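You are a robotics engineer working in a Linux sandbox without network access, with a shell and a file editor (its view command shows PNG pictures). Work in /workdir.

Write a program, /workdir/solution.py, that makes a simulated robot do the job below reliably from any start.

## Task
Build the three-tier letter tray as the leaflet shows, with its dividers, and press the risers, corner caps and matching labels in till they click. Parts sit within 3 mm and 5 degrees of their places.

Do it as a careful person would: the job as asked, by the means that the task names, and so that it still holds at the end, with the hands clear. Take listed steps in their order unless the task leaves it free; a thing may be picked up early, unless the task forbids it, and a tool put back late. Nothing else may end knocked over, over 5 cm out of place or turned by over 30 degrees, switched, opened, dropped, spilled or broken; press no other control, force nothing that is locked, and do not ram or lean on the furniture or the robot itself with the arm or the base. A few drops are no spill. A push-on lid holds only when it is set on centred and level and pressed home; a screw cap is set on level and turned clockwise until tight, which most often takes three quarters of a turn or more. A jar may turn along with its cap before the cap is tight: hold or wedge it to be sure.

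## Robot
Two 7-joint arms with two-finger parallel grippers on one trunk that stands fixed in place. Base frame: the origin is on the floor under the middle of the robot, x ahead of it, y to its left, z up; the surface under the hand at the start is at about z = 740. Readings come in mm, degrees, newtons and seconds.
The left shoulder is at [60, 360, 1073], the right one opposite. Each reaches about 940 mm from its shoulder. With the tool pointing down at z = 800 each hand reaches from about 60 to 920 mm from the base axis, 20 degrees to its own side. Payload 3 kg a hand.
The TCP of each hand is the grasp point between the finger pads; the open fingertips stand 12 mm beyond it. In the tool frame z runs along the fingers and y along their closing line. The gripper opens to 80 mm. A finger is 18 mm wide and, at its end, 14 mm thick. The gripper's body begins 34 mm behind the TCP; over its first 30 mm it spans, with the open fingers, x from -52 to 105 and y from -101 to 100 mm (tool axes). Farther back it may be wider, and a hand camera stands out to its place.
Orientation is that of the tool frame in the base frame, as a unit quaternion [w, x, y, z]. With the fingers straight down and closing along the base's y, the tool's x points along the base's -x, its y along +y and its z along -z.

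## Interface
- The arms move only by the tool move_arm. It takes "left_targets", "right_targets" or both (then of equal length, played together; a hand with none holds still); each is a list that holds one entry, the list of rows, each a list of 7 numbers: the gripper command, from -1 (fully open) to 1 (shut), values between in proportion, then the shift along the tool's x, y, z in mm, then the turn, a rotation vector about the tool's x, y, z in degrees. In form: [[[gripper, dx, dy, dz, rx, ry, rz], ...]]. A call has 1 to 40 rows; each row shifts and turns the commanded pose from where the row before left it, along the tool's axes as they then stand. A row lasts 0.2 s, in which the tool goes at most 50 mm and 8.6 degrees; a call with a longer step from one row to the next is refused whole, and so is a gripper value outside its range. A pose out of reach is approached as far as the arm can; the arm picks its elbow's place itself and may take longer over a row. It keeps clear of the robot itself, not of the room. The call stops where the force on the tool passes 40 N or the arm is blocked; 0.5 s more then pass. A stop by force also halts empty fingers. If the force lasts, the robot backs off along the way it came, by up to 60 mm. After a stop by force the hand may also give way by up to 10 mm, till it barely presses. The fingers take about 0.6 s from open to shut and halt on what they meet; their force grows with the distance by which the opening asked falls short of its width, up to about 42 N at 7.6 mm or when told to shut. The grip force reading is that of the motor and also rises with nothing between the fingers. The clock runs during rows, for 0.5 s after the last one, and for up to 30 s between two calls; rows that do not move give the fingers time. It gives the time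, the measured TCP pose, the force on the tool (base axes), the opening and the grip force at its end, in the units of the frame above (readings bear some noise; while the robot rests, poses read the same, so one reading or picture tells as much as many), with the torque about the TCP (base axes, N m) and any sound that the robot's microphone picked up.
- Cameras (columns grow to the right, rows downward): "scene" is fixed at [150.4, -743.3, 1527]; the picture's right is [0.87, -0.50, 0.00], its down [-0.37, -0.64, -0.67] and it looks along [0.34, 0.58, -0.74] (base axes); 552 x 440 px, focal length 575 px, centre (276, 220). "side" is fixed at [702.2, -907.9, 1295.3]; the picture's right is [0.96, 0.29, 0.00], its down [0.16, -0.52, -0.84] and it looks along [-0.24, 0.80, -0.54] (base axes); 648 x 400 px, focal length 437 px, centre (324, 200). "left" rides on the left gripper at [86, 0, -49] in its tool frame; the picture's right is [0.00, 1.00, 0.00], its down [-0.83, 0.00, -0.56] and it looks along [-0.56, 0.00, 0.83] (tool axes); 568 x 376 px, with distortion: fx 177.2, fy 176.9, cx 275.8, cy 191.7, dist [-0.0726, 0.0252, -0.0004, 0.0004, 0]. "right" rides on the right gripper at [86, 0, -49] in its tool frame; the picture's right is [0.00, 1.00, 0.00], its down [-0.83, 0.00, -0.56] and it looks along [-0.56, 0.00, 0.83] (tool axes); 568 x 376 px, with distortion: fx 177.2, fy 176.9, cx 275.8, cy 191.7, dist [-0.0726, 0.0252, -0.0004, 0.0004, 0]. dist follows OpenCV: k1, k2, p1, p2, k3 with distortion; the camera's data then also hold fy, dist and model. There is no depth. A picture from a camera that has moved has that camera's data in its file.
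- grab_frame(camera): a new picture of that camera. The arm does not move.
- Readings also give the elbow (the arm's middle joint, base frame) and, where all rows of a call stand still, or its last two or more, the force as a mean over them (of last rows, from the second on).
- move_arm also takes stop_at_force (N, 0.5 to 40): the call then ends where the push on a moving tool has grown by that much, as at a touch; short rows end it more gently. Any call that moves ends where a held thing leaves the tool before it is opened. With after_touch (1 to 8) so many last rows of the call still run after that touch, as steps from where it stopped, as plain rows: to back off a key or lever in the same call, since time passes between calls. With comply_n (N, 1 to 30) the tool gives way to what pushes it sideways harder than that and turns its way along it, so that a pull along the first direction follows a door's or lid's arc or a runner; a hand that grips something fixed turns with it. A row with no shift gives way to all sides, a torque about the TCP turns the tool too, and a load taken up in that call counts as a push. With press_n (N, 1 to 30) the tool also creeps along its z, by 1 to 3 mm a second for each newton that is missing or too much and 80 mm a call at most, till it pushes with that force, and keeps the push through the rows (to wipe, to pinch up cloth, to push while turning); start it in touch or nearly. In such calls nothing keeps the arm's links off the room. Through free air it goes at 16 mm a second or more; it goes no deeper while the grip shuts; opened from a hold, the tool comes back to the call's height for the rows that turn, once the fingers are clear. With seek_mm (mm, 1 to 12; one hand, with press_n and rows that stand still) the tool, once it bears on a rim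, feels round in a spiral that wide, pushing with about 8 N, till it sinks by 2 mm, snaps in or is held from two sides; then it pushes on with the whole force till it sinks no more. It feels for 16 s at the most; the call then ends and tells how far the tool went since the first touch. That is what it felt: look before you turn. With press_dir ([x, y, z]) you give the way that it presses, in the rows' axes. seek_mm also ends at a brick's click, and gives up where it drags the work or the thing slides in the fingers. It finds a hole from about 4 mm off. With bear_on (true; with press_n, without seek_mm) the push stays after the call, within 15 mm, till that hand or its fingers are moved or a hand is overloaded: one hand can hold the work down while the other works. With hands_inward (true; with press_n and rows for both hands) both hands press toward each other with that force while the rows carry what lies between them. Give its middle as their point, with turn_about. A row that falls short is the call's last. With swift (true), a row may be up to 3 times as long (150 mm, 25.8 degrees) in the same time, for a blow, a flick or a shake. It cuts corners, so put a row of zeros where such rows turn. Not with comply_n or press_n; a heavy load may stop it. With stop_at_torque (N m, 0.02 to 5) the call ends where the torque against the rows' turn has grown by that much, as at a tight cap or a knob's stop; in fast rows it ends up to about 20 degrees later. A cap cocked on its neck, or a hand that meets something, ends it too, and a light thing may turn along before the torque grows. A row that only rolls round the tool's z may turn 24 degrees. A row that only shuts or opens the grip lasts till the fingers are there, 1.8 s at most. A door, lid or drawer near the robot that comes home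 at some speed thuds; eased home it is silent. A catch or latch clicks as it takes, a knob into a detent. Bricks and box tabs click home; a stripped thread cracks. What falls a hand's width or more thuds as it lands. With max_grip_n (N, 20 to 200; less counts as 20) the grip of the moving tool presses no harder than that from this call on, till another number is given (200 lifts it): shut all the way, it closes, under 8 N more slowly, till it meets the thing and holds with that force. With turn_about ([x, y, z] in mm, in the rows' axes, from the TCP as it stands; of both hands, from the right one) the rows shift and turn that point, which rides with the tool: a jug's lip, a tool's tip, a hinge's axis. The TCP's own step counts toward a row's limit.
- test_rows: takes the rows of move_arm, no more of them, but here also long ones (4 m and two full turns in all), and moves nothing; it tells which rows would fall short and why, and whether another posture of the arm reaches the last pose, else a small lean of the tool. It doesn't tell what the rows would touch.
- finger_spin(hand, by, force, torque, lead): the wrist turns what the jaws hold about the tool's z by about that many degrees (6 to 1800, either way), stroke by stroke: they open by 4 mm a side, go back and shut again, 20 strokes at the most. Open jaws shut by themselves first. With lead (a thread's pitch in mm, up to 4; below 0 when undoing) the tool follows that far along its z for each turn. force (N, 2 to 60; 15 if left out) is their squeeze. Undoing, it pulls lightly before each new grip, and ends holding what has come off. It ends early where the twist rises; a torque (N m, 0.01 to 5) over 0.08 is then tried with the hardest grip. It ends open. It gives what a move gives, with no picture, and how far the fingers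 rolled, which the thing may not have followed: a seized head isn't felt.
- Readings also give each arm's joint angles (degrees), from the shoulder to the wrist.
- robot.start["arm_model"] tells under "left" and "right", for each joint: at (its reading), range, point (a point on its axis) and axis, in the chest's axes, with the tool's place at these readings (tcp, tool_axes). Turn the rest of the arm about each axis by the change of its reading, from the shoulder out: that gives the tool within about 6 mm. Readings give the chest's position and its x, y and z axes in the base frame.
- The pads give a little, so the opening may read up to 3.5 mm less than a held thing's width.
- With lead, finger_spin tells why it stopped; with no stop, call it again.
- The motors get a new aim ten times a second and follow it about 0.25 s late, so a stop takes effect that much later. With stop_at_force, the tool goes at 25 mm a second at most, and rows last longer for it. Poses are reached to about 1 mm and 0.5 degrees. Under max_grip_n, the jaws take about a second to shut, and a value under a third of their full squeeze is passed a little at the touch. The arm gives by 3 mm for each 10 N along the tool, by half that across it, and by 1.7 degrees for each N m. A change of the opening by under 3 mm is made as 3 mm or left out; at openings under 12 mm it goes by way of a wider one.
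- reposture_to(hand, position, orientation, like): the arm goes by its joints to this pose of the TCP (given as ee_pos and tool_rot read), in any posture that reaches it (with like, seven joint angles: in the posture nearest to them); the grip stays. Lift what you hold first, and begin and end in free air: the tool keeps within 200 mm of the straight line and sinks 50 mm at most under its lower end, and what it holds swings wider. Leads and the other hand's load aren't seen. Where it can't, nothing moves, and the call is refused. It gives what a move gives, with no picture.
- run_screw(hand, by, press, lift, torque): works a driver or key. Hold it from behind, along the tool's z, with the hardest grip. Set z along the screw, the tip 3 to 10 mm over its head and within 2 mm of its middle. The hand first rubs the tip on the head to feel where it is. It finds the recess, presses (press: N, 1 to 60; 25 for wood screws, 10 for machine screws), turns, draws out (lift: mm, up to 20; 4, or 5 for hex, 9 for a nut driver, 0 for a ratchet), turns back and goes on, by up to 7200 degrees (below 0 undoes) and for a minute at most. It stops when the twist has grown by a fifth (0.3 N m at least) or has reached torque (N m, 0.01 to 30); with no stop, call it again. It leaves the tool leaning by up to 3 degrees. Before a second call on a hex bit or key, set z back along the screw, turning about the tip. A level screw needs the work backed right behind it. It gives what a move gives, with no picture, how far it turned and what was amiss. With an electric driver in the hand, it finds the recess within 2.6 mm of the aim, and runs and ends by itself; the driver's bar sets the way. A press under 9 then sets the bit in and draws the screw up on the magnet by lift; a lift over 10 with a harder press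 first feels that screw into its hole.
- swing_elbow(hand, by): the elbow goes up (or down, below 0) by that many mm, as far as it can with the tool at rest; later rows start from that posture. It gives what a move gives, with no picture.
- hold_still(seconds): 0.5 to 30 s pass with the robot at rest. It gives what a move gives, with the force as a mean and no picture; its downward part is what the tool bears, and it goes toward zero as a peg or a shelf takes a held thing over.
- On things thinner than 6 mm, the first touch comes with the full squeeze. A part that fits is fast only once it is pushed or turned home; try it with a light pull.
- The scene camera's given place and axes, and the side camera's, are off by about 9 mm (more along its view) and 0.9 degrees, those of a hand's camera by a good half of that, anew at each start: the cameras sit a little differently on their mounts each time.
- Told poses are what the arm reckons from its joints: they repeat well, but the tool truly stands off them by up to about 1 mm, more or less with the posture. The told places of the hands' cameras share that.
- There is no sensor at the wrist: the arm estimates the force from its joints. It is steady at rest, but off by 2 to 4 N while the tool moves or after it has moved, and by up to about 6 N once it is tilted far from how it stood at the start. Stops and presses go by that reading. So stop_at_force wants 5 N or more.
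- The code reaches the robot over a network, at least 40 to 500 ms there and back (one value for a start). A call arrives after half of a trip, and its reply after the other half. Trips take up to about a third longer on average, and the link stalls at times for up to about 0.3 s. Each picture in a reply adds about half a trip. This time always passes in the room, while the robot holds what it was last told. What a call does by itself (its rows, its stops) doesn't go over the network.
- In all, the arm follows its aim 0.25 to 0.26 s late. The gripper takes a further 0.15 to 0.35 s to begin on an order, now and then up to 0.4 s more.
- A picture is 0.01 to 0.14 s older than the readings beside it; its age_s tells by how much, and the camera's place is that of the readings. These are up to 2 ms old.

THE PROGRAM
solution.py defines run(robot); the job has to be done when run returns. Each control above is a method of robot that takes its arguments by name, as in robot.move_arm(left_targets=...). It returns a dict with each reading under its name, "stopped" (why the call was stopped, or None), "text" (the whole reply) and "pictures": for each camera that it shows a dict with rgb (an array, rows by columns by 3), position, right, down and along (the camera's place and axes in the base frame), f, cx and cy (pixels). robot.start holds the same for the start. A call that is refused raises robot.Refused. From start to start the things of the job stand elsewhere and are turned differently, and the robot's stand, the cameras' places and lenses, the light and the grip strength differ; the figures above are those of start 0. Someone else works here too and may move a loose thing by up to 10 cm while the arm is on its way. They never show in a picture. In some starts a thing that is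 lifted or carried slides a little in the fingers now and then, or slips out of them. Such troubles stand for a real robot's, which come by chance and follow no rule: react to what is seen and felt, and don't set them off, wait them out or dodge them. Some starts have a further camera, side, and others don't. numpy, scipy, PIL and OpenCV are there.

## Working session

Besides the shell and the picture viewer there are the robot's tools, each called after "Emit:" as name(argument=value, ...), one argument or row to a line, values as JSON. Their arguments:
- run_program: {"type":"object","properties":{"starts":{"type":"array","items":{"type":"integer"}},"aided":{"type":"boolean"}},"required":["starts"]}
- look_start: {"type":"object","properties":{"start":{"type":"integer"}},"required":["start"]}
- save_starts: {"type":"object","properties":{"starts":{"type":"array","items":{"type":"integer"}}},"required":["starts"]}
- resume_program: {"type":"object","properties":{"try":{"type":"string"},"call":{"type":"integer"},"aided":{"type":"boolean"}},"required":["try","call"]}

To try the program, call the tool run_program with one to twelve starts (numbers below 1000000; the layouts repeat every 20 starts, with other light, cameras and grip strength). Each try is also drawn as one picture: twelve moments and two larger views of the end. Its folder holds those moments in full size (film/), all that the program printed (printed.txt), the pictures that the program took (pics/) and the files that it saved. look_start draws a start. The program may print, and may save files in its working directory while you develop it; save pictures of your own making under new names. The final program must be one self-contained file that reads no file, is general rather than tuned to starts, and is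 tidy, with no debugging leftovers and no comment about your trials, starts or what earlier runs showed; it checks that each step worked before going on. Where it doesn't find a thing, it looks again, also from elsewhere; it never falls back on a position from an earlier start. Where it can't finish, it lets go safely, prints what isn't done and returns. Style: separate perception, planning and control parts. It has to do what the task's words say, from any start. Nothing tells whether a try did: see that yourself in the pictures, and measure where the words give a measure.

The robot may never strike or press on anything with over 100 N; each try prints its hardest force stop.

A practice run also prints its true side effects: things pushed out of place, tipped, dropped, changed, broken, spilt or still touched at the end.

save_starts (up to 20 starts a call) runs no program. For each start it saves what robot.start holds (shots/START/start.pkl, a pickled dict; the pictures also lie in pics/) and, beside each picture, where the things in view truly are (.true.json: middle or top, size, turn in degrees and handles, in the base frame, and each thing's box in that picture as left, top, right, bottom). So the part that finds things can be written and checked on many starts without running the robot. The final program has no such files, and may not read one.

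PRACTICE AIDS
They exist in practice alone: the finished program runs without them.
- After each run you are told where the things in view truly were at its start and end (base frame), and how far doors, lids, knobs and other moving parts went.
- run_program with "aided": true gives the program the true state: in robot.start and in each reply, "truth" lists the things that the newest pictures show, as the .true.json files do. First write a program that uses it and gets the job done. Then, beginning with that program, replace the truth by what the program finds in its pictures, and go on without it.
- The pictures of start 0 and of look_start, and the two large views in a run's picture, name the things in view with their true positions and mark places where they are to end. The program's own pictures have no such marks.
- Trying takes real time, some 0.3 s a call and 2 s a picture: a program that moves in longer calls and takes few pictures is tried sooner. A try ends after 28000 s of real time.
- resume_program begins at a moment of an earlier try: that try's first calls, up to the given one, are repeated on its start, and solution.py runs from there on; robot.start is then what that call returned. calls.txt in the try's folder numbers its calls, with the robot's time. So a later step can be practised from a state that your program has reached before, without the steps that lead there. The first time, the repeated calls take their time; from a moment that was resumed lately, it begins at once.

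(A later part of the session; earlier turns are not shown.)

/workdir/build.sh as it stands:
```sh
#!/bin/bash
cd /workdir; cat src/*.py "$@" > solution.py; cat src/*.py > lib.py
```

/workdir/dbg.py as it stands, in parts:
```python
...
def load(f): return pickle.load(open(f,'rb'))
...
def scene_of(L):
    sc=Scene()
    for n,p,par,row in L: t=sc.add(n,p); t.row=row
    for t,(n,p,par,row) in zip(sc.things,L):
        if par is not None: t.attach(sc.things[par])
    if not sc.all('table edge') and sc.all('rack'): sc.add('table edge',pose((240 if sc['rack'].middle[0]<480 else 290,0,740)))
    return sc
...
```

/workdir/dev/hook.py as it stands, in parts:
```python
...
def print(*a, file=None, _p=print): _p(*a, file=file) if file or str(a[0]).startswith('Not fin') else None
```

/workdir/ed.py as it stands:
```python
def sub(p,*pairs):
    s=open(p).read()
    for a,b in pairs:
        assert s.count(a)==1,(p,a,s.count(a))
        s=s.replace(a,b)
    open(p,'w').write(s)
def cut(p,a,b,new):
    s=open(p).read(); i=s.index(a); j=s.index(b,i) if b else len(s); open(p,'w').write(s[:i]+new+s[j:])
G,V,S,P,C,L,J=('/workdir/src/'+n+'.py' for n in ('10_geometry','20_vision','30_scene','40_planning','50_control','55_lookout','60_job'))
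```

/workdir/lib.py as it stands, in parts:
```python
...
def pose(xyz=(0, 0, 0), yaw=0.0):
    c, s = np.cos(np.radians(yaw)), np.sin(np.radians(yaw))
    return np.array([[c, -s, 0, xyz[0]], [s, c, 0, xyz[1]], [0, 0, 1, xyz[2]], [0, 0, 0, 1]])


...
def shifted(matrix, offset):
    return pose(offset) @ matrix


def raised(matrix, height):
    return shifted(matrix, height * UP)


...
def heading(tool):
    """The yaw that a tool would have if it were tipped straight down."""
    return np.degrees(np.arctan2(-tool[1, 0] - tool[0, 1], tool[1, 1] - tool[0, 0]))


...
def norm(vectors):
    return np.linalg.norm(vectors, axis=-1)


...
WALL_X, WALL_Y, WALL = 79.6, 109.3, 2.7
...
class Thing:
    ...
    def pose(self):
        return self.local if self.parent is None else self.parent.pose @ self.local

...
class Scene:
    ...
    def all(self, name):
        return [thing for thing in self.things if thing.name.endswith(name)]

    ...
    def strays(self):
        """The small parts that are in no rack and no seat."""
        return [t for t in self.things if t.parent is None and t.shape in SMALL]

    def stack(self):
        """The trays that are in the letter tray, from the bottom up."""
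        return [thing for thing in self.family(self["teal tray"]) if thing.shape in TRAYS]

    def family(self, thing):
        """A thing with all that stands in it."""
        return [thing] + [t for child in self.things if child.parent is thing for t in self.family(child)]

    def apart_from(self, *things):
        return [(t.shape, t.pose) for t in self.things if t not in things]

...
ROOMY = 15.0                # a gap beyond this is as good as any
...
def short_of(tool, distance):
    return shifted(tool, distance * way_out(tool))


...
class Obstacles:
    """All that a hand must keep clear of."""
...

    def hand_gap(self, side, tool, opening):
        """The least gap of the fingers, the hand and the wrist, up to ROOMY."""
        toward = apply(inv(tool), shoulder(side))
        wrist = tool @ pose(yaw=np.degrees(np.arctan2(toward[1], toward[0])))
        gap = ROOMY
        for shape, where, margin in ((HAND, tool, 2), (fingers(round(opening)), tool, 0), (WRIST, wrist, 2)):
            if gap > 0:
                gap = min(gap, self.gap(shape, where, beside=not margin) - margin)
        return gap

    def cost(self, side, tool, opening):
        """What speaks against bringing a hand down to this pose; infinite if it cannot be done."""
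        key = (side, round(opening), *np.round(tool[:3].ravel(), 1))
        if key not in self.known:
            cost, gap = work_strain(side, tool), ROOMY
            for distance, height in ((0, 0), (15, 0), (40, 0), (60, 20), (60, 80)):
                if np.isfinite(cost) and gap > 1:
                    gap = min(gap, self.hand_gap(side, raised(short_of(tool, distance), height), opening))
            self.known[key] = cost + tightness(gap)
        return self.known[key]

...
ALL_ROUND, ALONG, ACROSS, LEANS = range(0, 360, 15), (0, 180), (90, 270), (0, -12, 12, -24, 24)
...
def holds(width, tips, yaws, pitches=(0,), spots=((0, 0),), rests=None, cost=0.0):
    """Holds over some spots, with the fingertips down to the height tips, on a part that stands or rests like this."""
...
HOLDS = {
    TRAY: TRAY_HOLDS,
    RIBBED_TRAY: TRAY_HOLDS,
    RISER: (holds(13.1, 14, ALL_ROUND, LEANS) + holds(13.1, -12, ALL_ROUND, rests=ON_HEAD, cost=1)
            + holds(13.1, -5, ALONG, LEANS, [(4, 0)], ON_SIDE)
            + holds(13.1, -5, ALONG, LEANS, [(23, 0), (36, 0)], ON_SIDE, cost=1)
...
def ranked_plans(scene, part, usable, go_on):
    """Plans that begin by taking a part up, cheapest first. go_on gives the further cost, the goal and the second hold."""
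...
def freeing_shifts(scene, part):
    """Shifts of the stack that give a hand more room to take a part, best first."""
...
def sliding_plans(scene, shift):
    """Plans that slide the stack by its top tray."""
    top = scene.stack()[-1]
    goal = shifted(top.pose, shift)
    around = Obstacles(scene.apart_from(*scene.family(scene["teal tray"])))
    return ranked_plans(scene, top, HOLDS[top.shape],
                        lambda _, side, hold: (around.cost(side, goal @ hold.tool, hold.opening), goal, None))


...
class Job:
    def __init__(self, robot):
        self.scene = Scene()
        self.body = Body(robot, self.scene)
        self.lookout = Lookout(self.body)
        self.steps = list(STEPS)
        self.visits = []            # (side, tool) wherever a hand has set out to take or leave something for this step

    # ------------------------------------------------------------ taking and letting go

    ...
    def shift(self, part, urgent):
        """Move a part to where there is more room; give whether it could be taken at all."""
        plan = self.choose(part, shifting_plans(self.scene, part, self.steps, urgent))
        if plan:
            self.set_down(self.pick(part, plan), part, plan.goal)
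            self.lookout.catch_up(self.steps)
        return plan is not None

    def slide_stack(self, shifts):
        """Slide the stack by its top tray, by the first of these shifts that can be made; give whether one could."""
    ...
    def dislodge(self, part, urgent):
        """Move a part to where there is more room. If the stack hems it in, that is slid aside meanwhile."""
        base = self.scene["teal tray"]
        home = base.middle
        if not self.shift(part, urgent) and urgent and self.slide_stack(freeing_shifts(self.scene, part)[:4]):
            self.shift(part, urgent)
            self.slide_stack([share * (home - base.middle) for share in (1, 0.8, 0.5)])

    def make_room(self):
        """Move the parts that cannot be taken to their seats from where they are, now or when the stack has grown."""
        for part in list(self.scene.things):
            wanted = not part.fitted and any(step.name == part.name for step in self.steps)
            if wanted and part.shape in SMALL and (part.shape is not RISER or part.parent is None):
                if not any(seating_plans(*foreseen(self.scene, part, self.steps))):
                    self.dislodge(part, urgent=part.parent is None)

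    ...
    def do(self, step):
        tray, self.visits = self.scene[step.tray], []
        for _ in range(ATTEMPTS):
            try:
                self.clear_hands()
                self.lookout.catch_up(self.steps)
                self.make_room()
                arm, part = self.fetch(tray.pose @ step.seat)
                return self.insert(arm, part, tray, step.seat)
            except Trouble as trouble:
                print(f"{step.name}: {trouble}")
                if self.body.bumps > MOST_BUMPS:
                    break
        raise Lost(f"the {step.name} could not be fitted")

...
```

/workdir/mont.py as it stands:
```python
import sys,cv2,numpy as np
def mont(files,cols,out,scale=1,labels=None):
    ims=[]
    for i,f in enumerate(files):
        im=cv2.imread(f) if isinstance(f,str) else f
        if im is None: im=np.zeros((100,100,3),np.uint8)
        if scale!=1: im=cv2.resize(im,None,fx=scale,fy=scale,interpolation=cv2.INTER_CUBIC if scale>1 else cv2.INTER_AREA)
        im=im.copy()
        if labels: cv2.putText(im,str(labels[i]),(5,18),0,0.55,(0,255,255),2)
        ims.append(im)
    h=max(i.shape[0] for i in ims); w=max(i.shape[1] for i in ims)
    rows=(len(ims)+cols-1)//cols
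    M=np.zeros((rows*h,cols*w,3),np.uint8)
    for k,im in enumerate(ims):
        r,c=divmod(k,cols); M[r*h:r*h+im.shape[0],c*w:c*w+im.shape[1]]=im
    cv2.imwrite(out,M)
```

View /workdir/v/a.png

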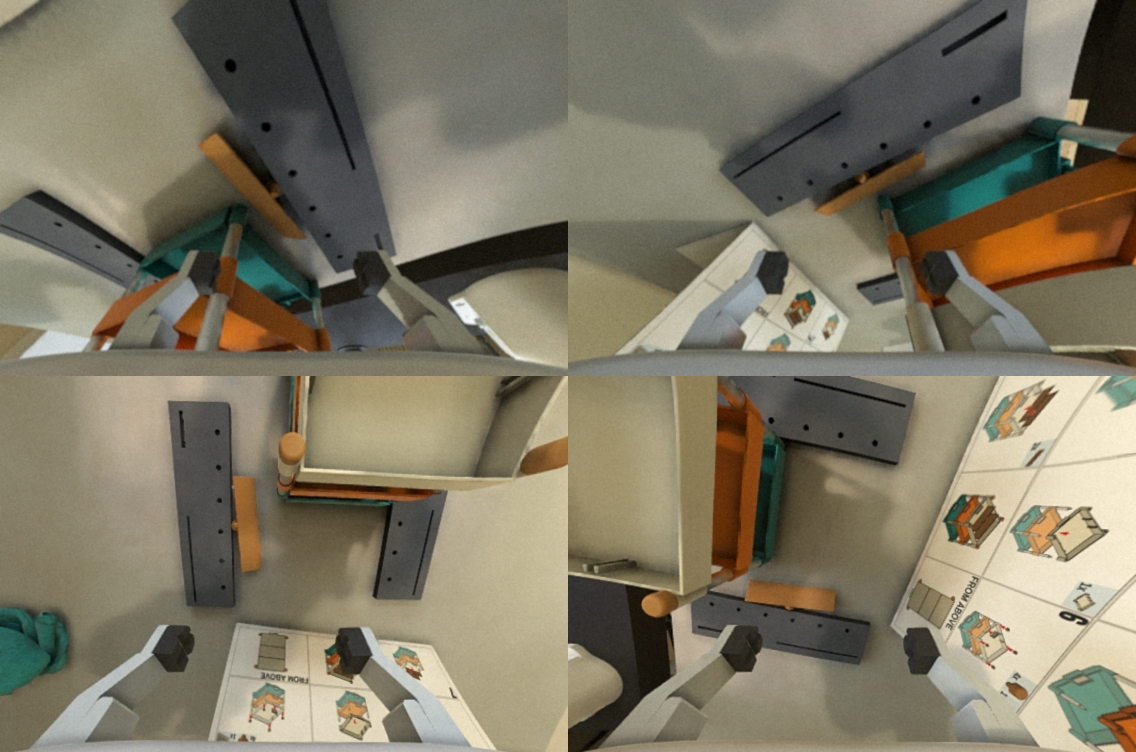

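```bash
cd /workdir; python lg.py -q runs/031_start333 runs/031_start324 runs/031_start326 runs/031_start339 runs/031_start331 runs/031_start337 | cut -c1-260; grep -h "passed its limit" runs/0[23]*/log.txt | wc -l;  grep -l "passed its limit" runs/0[23]*/log.txt
```

```text
== runs/031_start333
[230] riser r l0 w13  !![240]DROP_riser_[533._-96._869.] F0.9@534,-96,771
[278] riser r l24 w14  !![286]the_fingers_missed_the_riser F0.71@580,-102,747 !![333]SLID_4_True_[-47._25.]
[336] riser r l0 w57  SETDOWN t757.3 F0.43@601,-256,747 F0.73@600,-254,747 !![388]the_left_hand_met_something
[405] riser r l0 w13 HAND t2.4 p*0.9 OK
[616] cap r l0 w17  !![626]DROP_cap_[544._-73._938.] !![669]SLID_4_True_[-71._9.]
[672] cap r l12 w17  SETDOWN t756.8 !![705]the_left_hand_met_something
[749] cream label l l0 w47  !![760]DROP_cream_label_[438._150._926.] F0.26@461,140,764 F0.12@536,114,764 F0.11@390,121,907 F0.18@303,71,906 F0.34@466,121,909 F0.15@529,-216,747 F0.33@473,-211,764 F0.0@510,221,747 F0.34@451,140,754 F0.37@542,-189,770 F0.04@366,
[962] cream label r l2 w4  !![970]the_fingers_missed_the_cream_label F0.13@585,-58,759 F0.0@692,-475,743 F0.06@471,121,902 F0.02@555,254,771 F0.0@553,-189,768 F0.39@449,140,754 F0.3@447,-211,754 F0.0@675,-520,766 F0.0@558,-189,753 F0.0@476,-189,768 F0.31@511,-
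[1179] cream label l l0 w47  !![1181]is_not_where_it_was F0.35@446,132,752 F0.0@505,225,771 F0.14@485,67,904 F0.13@301,44,911 F0.29@454,-218,754 F0.0@540,-188,768 F0.04@457,77,754 F0.3@298,25,906 F0.13@533,-196,764 F0.1@595,-59,765
[1361] cream label l l12 w51  !![1363]is_not_where_it_was F0.58@449,138,742
[1385] cream label l l12 w51  t754.4 SETDOWN t754.4 F0.46@440,310,743
[1413] cream label l l0 w47 HAND !![1415]is_not_where_it_was F0.64@516,321,742
[1438] cream label l l0 w47 HAND t753.1 !![1462]the_part_slipped_out_of_the_fingers F0.53@356,-2,891
[1493] cream label l l0 w47 HAND t902.7 t9.0 p:9.0 t6.7 p*-1.0 OK
[1554] cap r l0 w6 HAND t0.6 p*-0.6 OK
[1596] cap l l0 w17  !![1606]DROP_cap_[463._101._954.]
[1630] cap l l46 w17  !![1638]the_fingers_missed_the_cap
[1660] cap l l12 w17  SETDOWN t755.4
[1685] cap l l0 w6 HAND t1.6 p*0.3 OK
== runs/031_start324
[257] orange label r l0 w4  t7.6 p:7.4 t7.5 p:5.9 t9.0 p:8.6 t7.6 p:6.7 t5.9 p:0.4 p*-0.7 OK
[433] cap l l0 w17  !![446]DROP_cap_[399._178._938.]
[478] cap l l12 w18  SETDOWN t754.5
[531] cap r l12 w17  !![533]is_not_where_it_was
[577] cream label l l24 w4  !![588]DROP_cream_label_[425._180._938.] F0.62@414,181,754 !![628]SLID_4_True_[_45._-31.]
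[631] cream label l l0 w10  t767.6 SETDOWN t768.6 F0.75@376,349,754 !![670]SLID_3_True_[-43._31.]
[673] cream label l l0 w4  t8.5 p:7.4 t8.3 p:8.3 t0.2 p*-1.0 OK
[793] divider r l0 w2  !![803]DROP_divider_[491._-36._943.] F0.32@491,-43,740 F0.02@601,384,756 F0.08@538,-113,756 F0.21@496,148,908 F0.18@461,-172,763 F0.22@522,7,910 F0.22@411,-144,745 F0.22@494,-172,764 F0.27@543,264,773 F0.07@444,-1,910 F0.11@775,-122,779
[995] divider l l0 w2  t21.3 p:-0.7 OK F0.47@491,-44,742 !![1045]SLID_0_False_[0._0.] !![1045]no_plan !![1045]SLID_0_False_[0._0.] !![1045]no_plan !![1045]SLID_0_False_[0._0.] !![1045]no_plan !![1045]SLID_0_False_[0._0.] !![1045]no_plan !![1045]SLID_0_False_[0
== runs/031_start326
[105] cap l l14 w17  SETDOWN t758.1
[248] riser r l0 w13  !![259]DROP_riser_[548._-79._808.] F0.76@549,-79,771
[343] riser l l0 w13  !![357]DROP_riser_[415._124._869.] F0.55@414,125,771
[381] riser l l36 w14  !![389]the_fingers_missed_the_riser F0.64@384,132,747 !![422]SLID_4_True_[_47._-33.]
[425] riser l l0 w60  SETDOWN t754.9 F0.5@540,335,747 !![460]SLID_3_True_[-46._34.]
[464] riser l l0 w13 HAND t1.3 p*-0.4 OK
[778] cap r l0 w18  SETDOWN t753.8
[802] cap r l14 w17  !![813]has_moved
[859] divider l l0 w2  !![870]DROP_divider_[491._128._942.] F0.52@491,143,748 !![905]SLID_2_True_[_46._-30.]
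[908] divider l l36 w46  t757.4 !![917]the_fingers_missed_the_divider F0.5@505,141,747 !![938]SLID_0_False_[0._0.] !![938]no_plan !![938]SLID_0_False_[0._0.] !![938]no_plan !![938]SLID_0_False_[0._0.] !![938]no_plan !![938]SLID_0_False_[0._0.] !![938]no_plan !
[954] divider r l0 w2  SETDOWN t777.0 F0.72@500,-388,742 !![989]SLID_3_True_[_1._-24.] !![989]no_plan
[993] divider r l0 w37 HAND t752.7 t0.8 p:-0.4 OK
== runs/031_start339
[93] cap l l24 w17  SETDOWN t765.6
[150] riser l l0 w13  t1.1 p*-0.2 OK F0.11@645,-500,768 F0.05@610,120,752 F0.23@671,-437,765 F0.0@542,132,759 F0.0@451,-50,763 F0.0@574,557,752 F0.0@422,-254,770 F0.0@376,-269,768 F0.0@518,-252,762 F0.0@357,-346,758 F0.0@483,-227,757 F0.07@493,149,767 !![373]L
[459] riser r l0 w13  !![469]DROP_riser_[543._-48._868.] F0.85@543,-48,771
[493] riser l l36 w14  SETDOWN t808.4 F0.83@422,410,771
[547] riser l l0 w13  t6.3 p:1.1 p*-0.3 OK F0.0@652,-493,773 F0.0@671,-422,747 F0.0@494,-157,766 F0.1@639,59,830 F0.13@521,278,753 F0.27@588,-30,829 F0.19@416,91,833 F0.22@626,8,834 F0.0@516,-246,765 F0.0@537,-254,760 F0.14@428,-23,825 F0.17@456,-25,821 !![771
[955] cap r l12 w17  !![965]DROP_cap_[521._-60._910.] !![1000]SLID_2_True_[45._47.]
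[1003] cap r l0 w18  !![1005]has_moved !![1007]SLID_0_False_[0._0.]
[1008] cap l l24 w17  t1.2 p*-0.0 OK !![1036]SLID_0_False_[0._0.] !![1036]no_plan !![1036]SLID_0_False_[0._0.] !![1036]no_plan !![1036]SLID_0_False_[0._0.] !![1036]no_plan !![1036]SLID_0_False_[0._0.] !![1036]no_plan !![1036]SLID_0_False_[0._0.] !![1036]no_pla
[1037] divider r l0 w2  !![1047]DROP_divider_[569._-4._943.] F0.84@565,-8,742 !![1070]SLID_0_False_[0._0.] !![1070]no_plan !![1070]SLID_0_False_[0._0.] !![1070]no_plan !![1070]SLID_0_False_[0._0.] !![1070]no_plan !![1070]SLID_0_False_[0._0.] !![1070]no_plan !!
[1085] divider l l0 w2  SETDOWN t780.3 F0.95@540,415,742 !![1122]SLID_3_True_[-1._19.] !![1122]no_plan
[1126] divider l l0 w37 HAND t753.0 t1.5 p:1.4 OK
== runs/031_start331
[121] riser l l0 w13  !![131]DROP_riser_[406._131._823.] F0.84@407,130,771
[273] riser r l0 w13  !![284]DROP_riser_[510._-80._868.] F0.86@510,-80,771
[308] riser r l46 w14  SETDOWN t781.9 F0.73@601,-290,771
[495] cap r l12 w17  !![505]DROP_cap_[449._-81._941.] !![537]the_left_hand_met_something !![564]SLID_1_True_[93._16.] !![578]SLID_3_True_[-92._-13.]
[581] cap l l12 w17  t0.7 p*-0.6 OK !![609]SLID_0_False_[0._0.]
[610] cream label l l0 w4  t0.8 p*-0.3 OK !![635]SLID_0_False_[0._0.]
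[636] cap l l24 w17  t0.8 p*-0.5 OK !![659]SLID_0_False_[0._0.] !![659]no_plan !![659]SLID_0_False_[0._0.] !![659]no_plan !![659]SLID_0_False_[0._0.] !![659]no_plan !![659]SLID_0_False_[0._0.] !![659]no_plan !![659]SLID_0_False_[0._0.] !![659]no_plan !![659]SL
== runs/031_start337
[81] riser r l0 w13  !![91]DROP_riser_[545._-81._793.] F0.72@545,-82,771
[460] cap r l12 w17  !![462]is_not_where_it_was
[572] cap l l12 w17  !![583]DROP_cap_[515._133._939.] !![606]SLID_0_False_[0._0.] !![606]no_plan !![606]SLID_0_False_[0._0.] !![606]no_plan !![606]SLID_0_False_[0._0.] !![606]no_plan !![606]SLID_0_False_[0._0.] !![606]no_plan !![606]SLID_0_False_[0._0.] !![606
66
runs/022_start10/log.txt
runs/023_start16/log.txt
runs/024_start102/log.txt
runs/031_start333/log.txt
runs/031_start334/log.txt
runs/031_start336/log.txt
```

```bash
cd /workdir && awk -F'[][]' '($2>=362 && $2<=392) || ($2>=690 && $2<=712)' runs/031_start333/log.txt | cut -c1-230; awk '$1>=380 && $1<=390' runs/031_start333/joints.txt | cut -c1-120;  awk '$1>=699 && $1<=707' runs/031_start333/joints.txt | cut -c1-120; python top.py 031/333:383 031/337:605 031/331:600 031/339:1005 031/336:708 031/324:1040
```

```text
[366]   refit cream tray [ 0.66  0.86  0.    0.    0.   -0.03] 0.93 752
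[366]   refit rack [ 0.49 -0.67  0.    0.    0.   -0.37] 0.94 1664
[366]   likely [[602.0, -254.0, 747.0], [582.0, 85.0, 747.0], [640.0, -501.0, 771.0], [591.0, 4.0, 783.0]]
[374]   fallen riser 0.73 [ 599.54 -253.75  746.82] z [-0.03 -1.   -0.  ] x [ 0.  0. -1.]
[379]   refit orange tray [ 0.35 -0.02  0.    0.    0.    0.06] 0.77 339
[387]   closed 2.9 [ 0.26 -0.09 -0.62]
[388]   # ['stopped in row 4 (left hand): the force on the tool passed its limit at 40 N (the readings are from after the stop); the commanded pose is now the measured one']
[388] TROUBLE the left hand met something
[693]   cap 0.85 [ 601.08 -269.33  750.99] tilt 180 yaw 0
[698]   refit cream tray [0.34 0.08 0.   0.   0.   0.04] 0.87 469
[704]   closed 2.9 [-0.44  0.25 -0.89]
[705]   # ["stopped in row 5 (left hand): the force on the tool changed by as much as was asked; the commanded pose now lies on the row's line, as far along as the tool got"]
[705] TROUBLE the left hand met something
380 move_arm [439, 122, 836, -2, 13, 31, 147, -17, 23, 41] [390, -610, 1050, -35, -22, -2, 145, -1, 57, -1]
381 move_arm [438, 121, 834, -1, 13, 30, 147, -18, 23, 42] [390, -610, 1050, -35, -22, -2, 145, -1, 57, -1]
382 move_arm [438, 121, 833, -1, 13, 31, 147, -17, 23, 41] [390, -610, 1050, -35, -22, -2, 145, -1, 57, -1]
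383 move_arm [438, 120, 834, -1, 13, 31, 147, -17, 23, 41] [390, -610, 1050, -35, -22, -2, 145, -1, 57, -1]
384 move_arm [439, 121, 832, -1, 14, 30, 147, -18, 23, 42] [390, -610, 1050, -35, -22, -2, 145, -1, 57, -1]
385 move_arm [438, 120, 832, -1, 13, 30, 147, -18, 22, 42] [390, -610, 1050, -35, -22, -2, 145, -1, 57, -1]
386 move_arm [439, 121, 832, -1, 14, 30, 146, -17, 23, 41] [390, -610, 1050, -35, -22, -2, 145, -1, 57, -1]
387 move_arm [439, 121, 832, -1, 14, 30, 146, -17, 23, 41] [390, -610, 1050, -35, -22, -2, 145, -1, 57, -1]
388 move_arm [445, 118, 832, -3, 15, 32, 145, -19, 24, 42] [390, -610, 1050, -35, -22, -2, 145, -1, 57, -1]
389 move_arm [445, 118, 832, -3, 15, 32, 145, -19, 24, 42] [390, -610, 1050, -35, -22, -2, 145, -1, 57, -1]
390 move_arm [445, 118, 862, -6, 9, 36, 146, -12, 28, 37] [390, -610, 1050, -35, -22, -2, 145, -1, 57, -1]
699 move_arm [375, 128, 908, -4, -12, 43, 157, 16, 32, 22] [390, -610, 1050, -35, -22, -2, 145, -1, 57, -2]
700 move_arm [375, 127, 907, -4, -12, 43, 157, 15, 33, 23] [390, -610, 1050, -35, -22, -2, 145, -1, 57, -2]
701 move_arm [375, 128, 906, -4, -12, 43, 157, 15, 32, 23] [390, -610, 1050, -35, -22, -2, 145, -1, 57, -2]
702 move_arm [375, 127, 905, -5, -11, 44, 157, 14, 32, 23] [390, -610, 1050, -35, -22, -2, 145, -1, 57, -2]
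703 move_arm [375, 127, 904, -4, -11, 44, 157, 15, 32, 23] [390, -610, 1050, -35, -22, -2, 145, -1, 57, -2]
704 move_arm [375, 127, 904, -4, -11, 44, 157, 15, 32, 24] [390, -610, 1050, -35, -22, -2, 145, -1, 57, -2]
705 move_arm [388, 126, 904, -6, -9, 44, 155, 12, 32, 24] [390, -610, 1050, -35, -22, -2, 145, -1, 57, -2]
706 move_arm [388, 126, 904, -6, -9, 43, 155, 12, 32, 24] [390, -610, 1050, -35, -22, -2, 145, -1, 57, -2]
707 move_arm [387, 126, 934, -4, -15, 41, 154, 16, 38, 21] [390, -610, 1050, -35, -22, -2, 145, -1, 57, -2]
```

View /workdir/v/a.png

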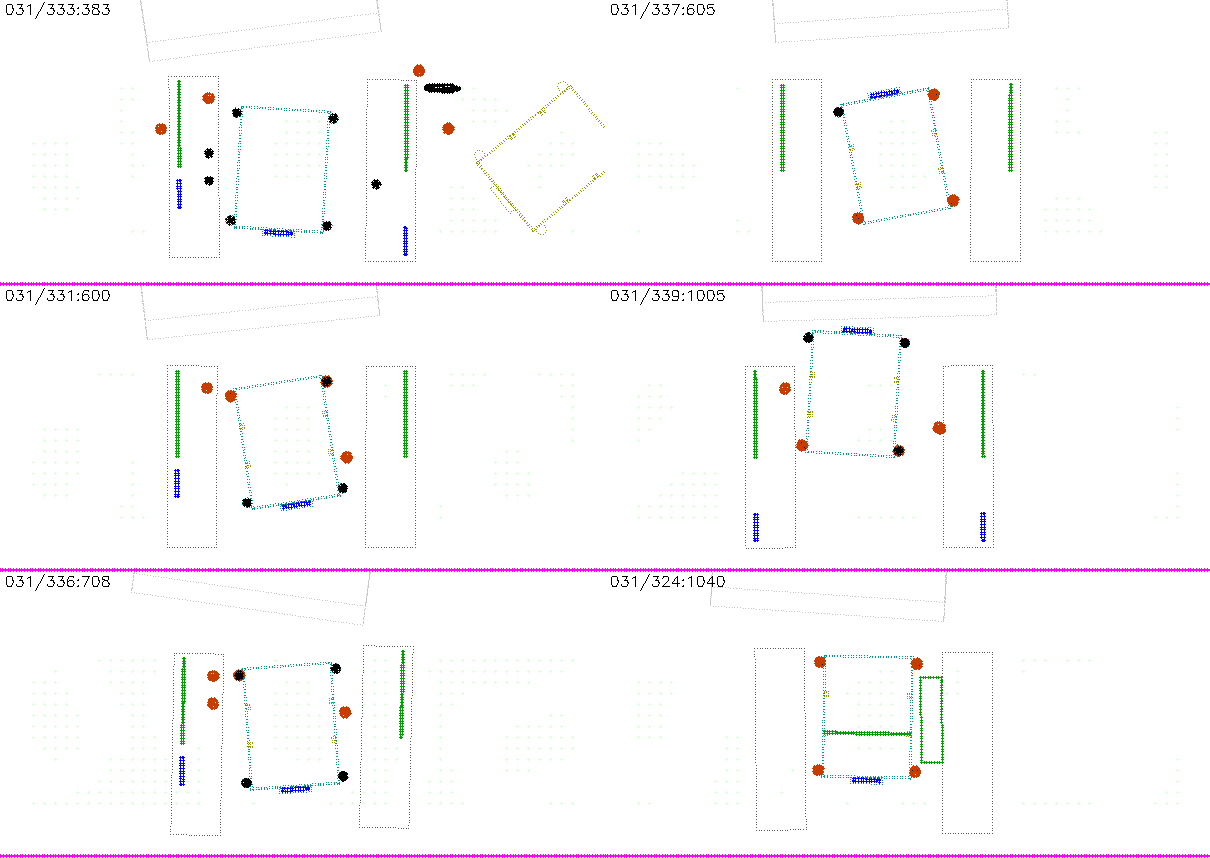

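```bash
cd /workdir && cat > t82.py <<'E'
from dbg import *
import glob,sys
fs=[f'runs/031_start333/v{c:04d}.pkl' for c in (379,)]+[f for f in sorted(glob.glob('runs/031_start333/v*.pkl')) if 388<int(f[-8:-4])<402][:1]+['runs/031_start333/v0698.pkl']+[f for f in sorted(glob.glob('runs/031_start333/v*.pkl')) if 705<int(f[-8:-4])<720][:1]
ims=[]
for f in fs:
    r=load(f); print(f[-8:-4],r['side'],r['tool'][:3,3].round(),round(heading(r['tool'])),[(t['name'][:6],t['centre'],t.get('turn_deg',t.get('yaw'))) for t in r['truth'] if 'letter' in t['name']])
    ims.append(np.array(r['pic']['rgb'])[:,:,::-1])
print(r['truth'][0]); print(scene_of(r['scene'])['table edge'].pose[:3,3])
cv2.imwrite('v/a.png',np.vstack([np.hstack(ims[:2]),np.hstack(ims[2:4])]))
E
python t82.py
```

```text
0379 left [437. 120. 892.] -3 [('teal l', [443.0, 41.0, 756.0], -93.0), ('orange', [442.0, 41.0, 829.0], -93.0), ('cream ', [469.0, -449.0, 755.0], -140.0)]
0395 left [459.  -3. 985.] 0 [('teal l', [447.0, 39.0, 756.0], -94.0), ('orange', [448.0, 38.0, 829.0], -94.0), ('cream ', [469.0, -449.0, 755.0], -140.0)]
0698 left [374. 126. 965.] -3 [('teal l', [381.0, 47.0, 756.0], -93.0), ('orange', [380.0, 47.0, 829.0], -93.0), ('cream ', [379.0, 47.0, 901.0], -93.0)]
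0712 left [416.   6. 983.] 0 [('teal l', [393.0, 46.0, 756.0], -93.0), ('orange', [392.0, 47.0, 829.0], -93.0), ('cream ', [392.0, 47.0, 901.0], -93.0)]
{'name': 'teal letter tray', 'centre': [393.0, 46.0, 756.0], 'size': [194.0, 232.0, 32.0], 'yaw': -93.0, 'tilt': 0, 'foot_top_z': [740.0, 772.0]}
[242.   3. 740.]
```

View /workdir/v/a.png

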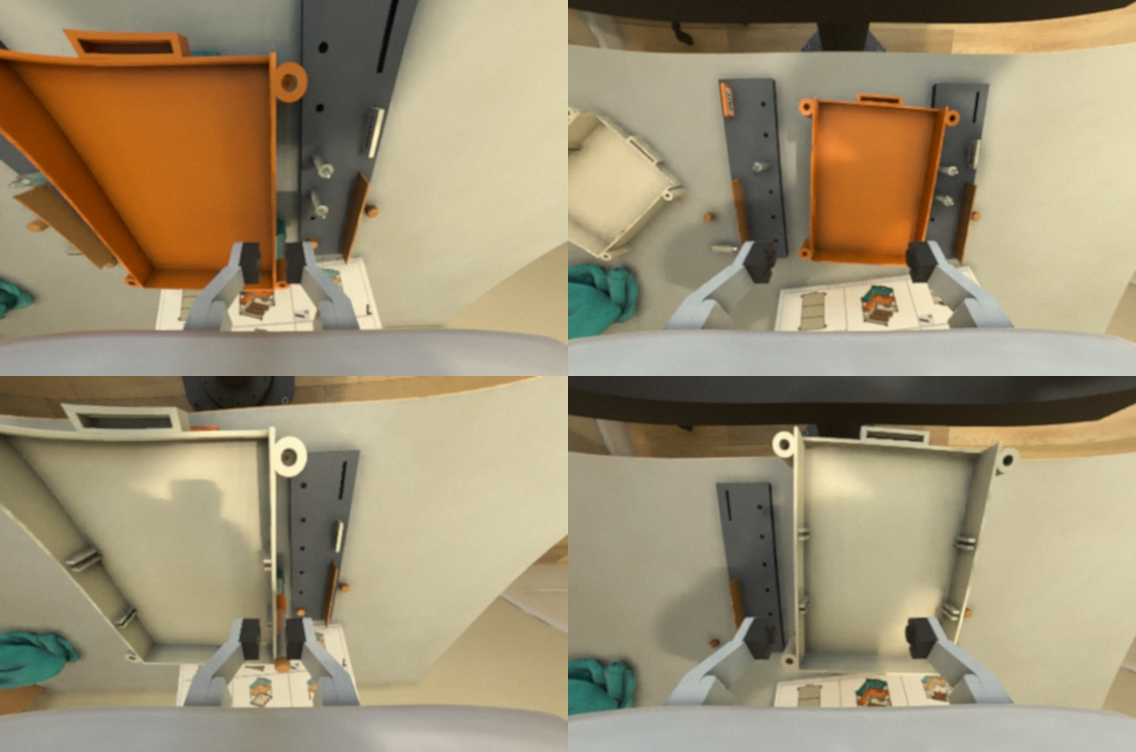

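```bash
cd /workdir && python - <<'E'
from ed import *
sub(P,('''    def hand_gap(self, side, tool, opening):
        """The least gap of the fingers, the hand and the wrist, up to ROOMY."""
''','''    def hand_gap(self, side, tool, opening, landing=False):
        """The least gap of the fingers, the hand and the wrist, up to ROOMY. Landing fingers may reach what is under them."""
'''),("beside=not margin) - margin)","beside=landing and not margin) - margin)"),
("raised(short_of(tool, distance), height), opening))","raised(short_of(tool, distance), height), opening, True))"),
('''    """Plans that slide the stack by its top tray."""
    top = scene.stack()[-1]
    goal = shifted(top.pose, shift)
    around = Obstacles(scene.apart_from(*scene.family(scene["teal tray"])))
    return ranked_plans(scene, top, HOLDS[top.shape],
                        lambda _, side, hold: (around.cost(side, goal @ hold.tool, hold.opening), goal, None))
''','''    """Plans that slide the stack by its top tray, best at the trailing end, from where it is least apt to tip."""
    top = scene.stack()[-1]
    goal, ahead = shifted(top.pose, shift), shift @ top.pose[:3, 1] / norm(shift)
    around = Obstacles(scene.apart_from(*scene.family(scene["teal tray"])))
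    usable = [hold._replace(cost=2 + ahead * y / 30) for x, y in itertools.product((-WALL_X, WALL_X), (-66, 0, 66))
              for hold in holds(2.8, 6, ACROSS, spots=[(x, y)])]
    return ranked_plans(scene, top, usable,
                        lambda _, side, hold: (around.cost(side, goal @ hold.tool, hold.opening), goal, None))
'''))
sub(J,('''        """Move a part to where there is more room. If the stack hems it in, that is slid aside meanwhile."""
        base = self.scene["teal tray"]
        home = base.middle
        if not self.shift(part, urgent) and urgent and self.slide_stack(freeing_shifts(self.scene, part)[:4]):
            self.shift(part, urgent)
            self.slide_stack([share * (home - base.middle) for share in (1, 0.8, 0.5)])
''','''        """Move a part to where there is more room. If the stack hems it in, that is slid aside first."""
        if not self.shift(part, urgent) and urgent:
            self.stack_home = self.scene["teal tray"].middle if self.stack_home is None else self.stack_home
            if self.slide_stack(freeing_shifts(self.scene, part)[:4]):
                self.shift(part, urgent)

    def slide_stack_back(self):
        """Bring the stack back to where it stood, once no stray is left there."""
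        home = self.stack_home
        if home is not None and all(norm((part.middle - home)[:2]) > 200 for part in self.scene.strays()):
            shift, self.stack_home = home - self.scene["teal tray"].middle, None
            self.slide_stack([share * shift for share in (1, 0.8, 0.5) if share * norm(shift) > 8])
'''),('''                self.make_room()
''','''                self.make_room()
                self.slide_stack_back()
'''),('''        self.visits = []            # (side, tool) wherever a hand has set out to take or leave something for this step
''','''        self.visits = []            # (side, tool) wherever a hand has set out to take or leave something for this step
        self.stack_home = None      # where the stack stood before it was slid aside
'''))
E
grep -n "slide_stack\|dislodge" dev/hook.py | cut -c1-250; ./build.sh && sed -n 1,200p t57.py | head -40
```

```text
102:@wrap_(Job, 'slide_stack')
# dry run of the order of picks from the first state of each start
from dbg import *
import glob,sys,time
from multiprocessing import Pool
def go(d):
    sc,_=state_scene(sorted(glob.glob(d+'/state*'))[0]); steps=list(STEPS); out=[]; t=time.time()
    for p in list(sc.things):
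        if p.shape in (LABEL,CAP,DIVIDER) and not any(seating_plans(*foreseen(sc,p,steps))):
            pl=next(iter(shifting_plans(sc,p,steps,False)),None); out.append(f'SHIFT {p.name} {pl and round(pl.hold.width)}')
            if pl: p.attach(None,pl.goal)
    while steps:
        s=steps[0]; seat=sc[s.tray].pose@s.seat
        for p in taking_order(sc,steps):
            pl=next(iter(seating_plans(sc,p,seat)),None)
            if pl: break
        if p.shape is LABEL or not pl or pl.cost>8: out.append(f"{s.name[:8]} {pl and (round(pl.hold.width),round(norm(lean(p.pose@pl.hold.tool))),round(pl.cost))}")
        p.attach(sc[s.tray],s.seat); p.fitted=True; steps.pop(0)
    return d[5:]+' '+'; '.join(out)+f' {time.time()-t:.0f}s'
with Pool(2) as P:
    for l in P.imap(go,sorted(glob.glob('runs/024_*')+[d for d in glob.glob('runs/02[23]_*') if int(d.split('start')[1])%20 in (0,1,4,6,7,9,12,15)])): print(l)
```

```bash
cd /workdir && rm -rf src_v7 && cp -r src src_v7 && ./build.sh && (OMP_NUM_THREADS=1 nohup python t79.py > t79.out 2>&1 &) ; sleep 5; cat build.sh; ./build.sh dev/hook.py; sed -n 100,110p dev/hook.py | cut -c1-220
```

```text
#!/bin/bash
cd /workdir; cat src/*.py "$@" > solution.py; cat src/*.py > lib.py
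@wrap_(G, 'find_loose_tray')
def _(old, scene, tray, views): r = old(scene, tray, views); say('  loose', tray.name, r, tray.middle, 'tilt', round(tilt_of(tray.pose)), 'yaw', round(yaw_of(tray.pose))); return r
@wrap_(Job, 'slide_stack')
def _(old, self, s): p = self.scene['teal tray'].middle; r = old(self, s); say('TROUBLE SLID', len(s), r, (self.scene['teal tray'].middle - p).round()[:2]); return r

@wrap_(G, 'stands_at')
def _(old, *a): r = old(*a); say('  stands_at', a[2][:3, 3].round(), r) if len(a) > 4 and (a[4] == 0.33 or r and len(a[3]) > 1) else 0; return r

def print(*a, file=None, _p=print): _p(*a, file=file) if file or str(a[0]).startswith('Not fin') else None
```

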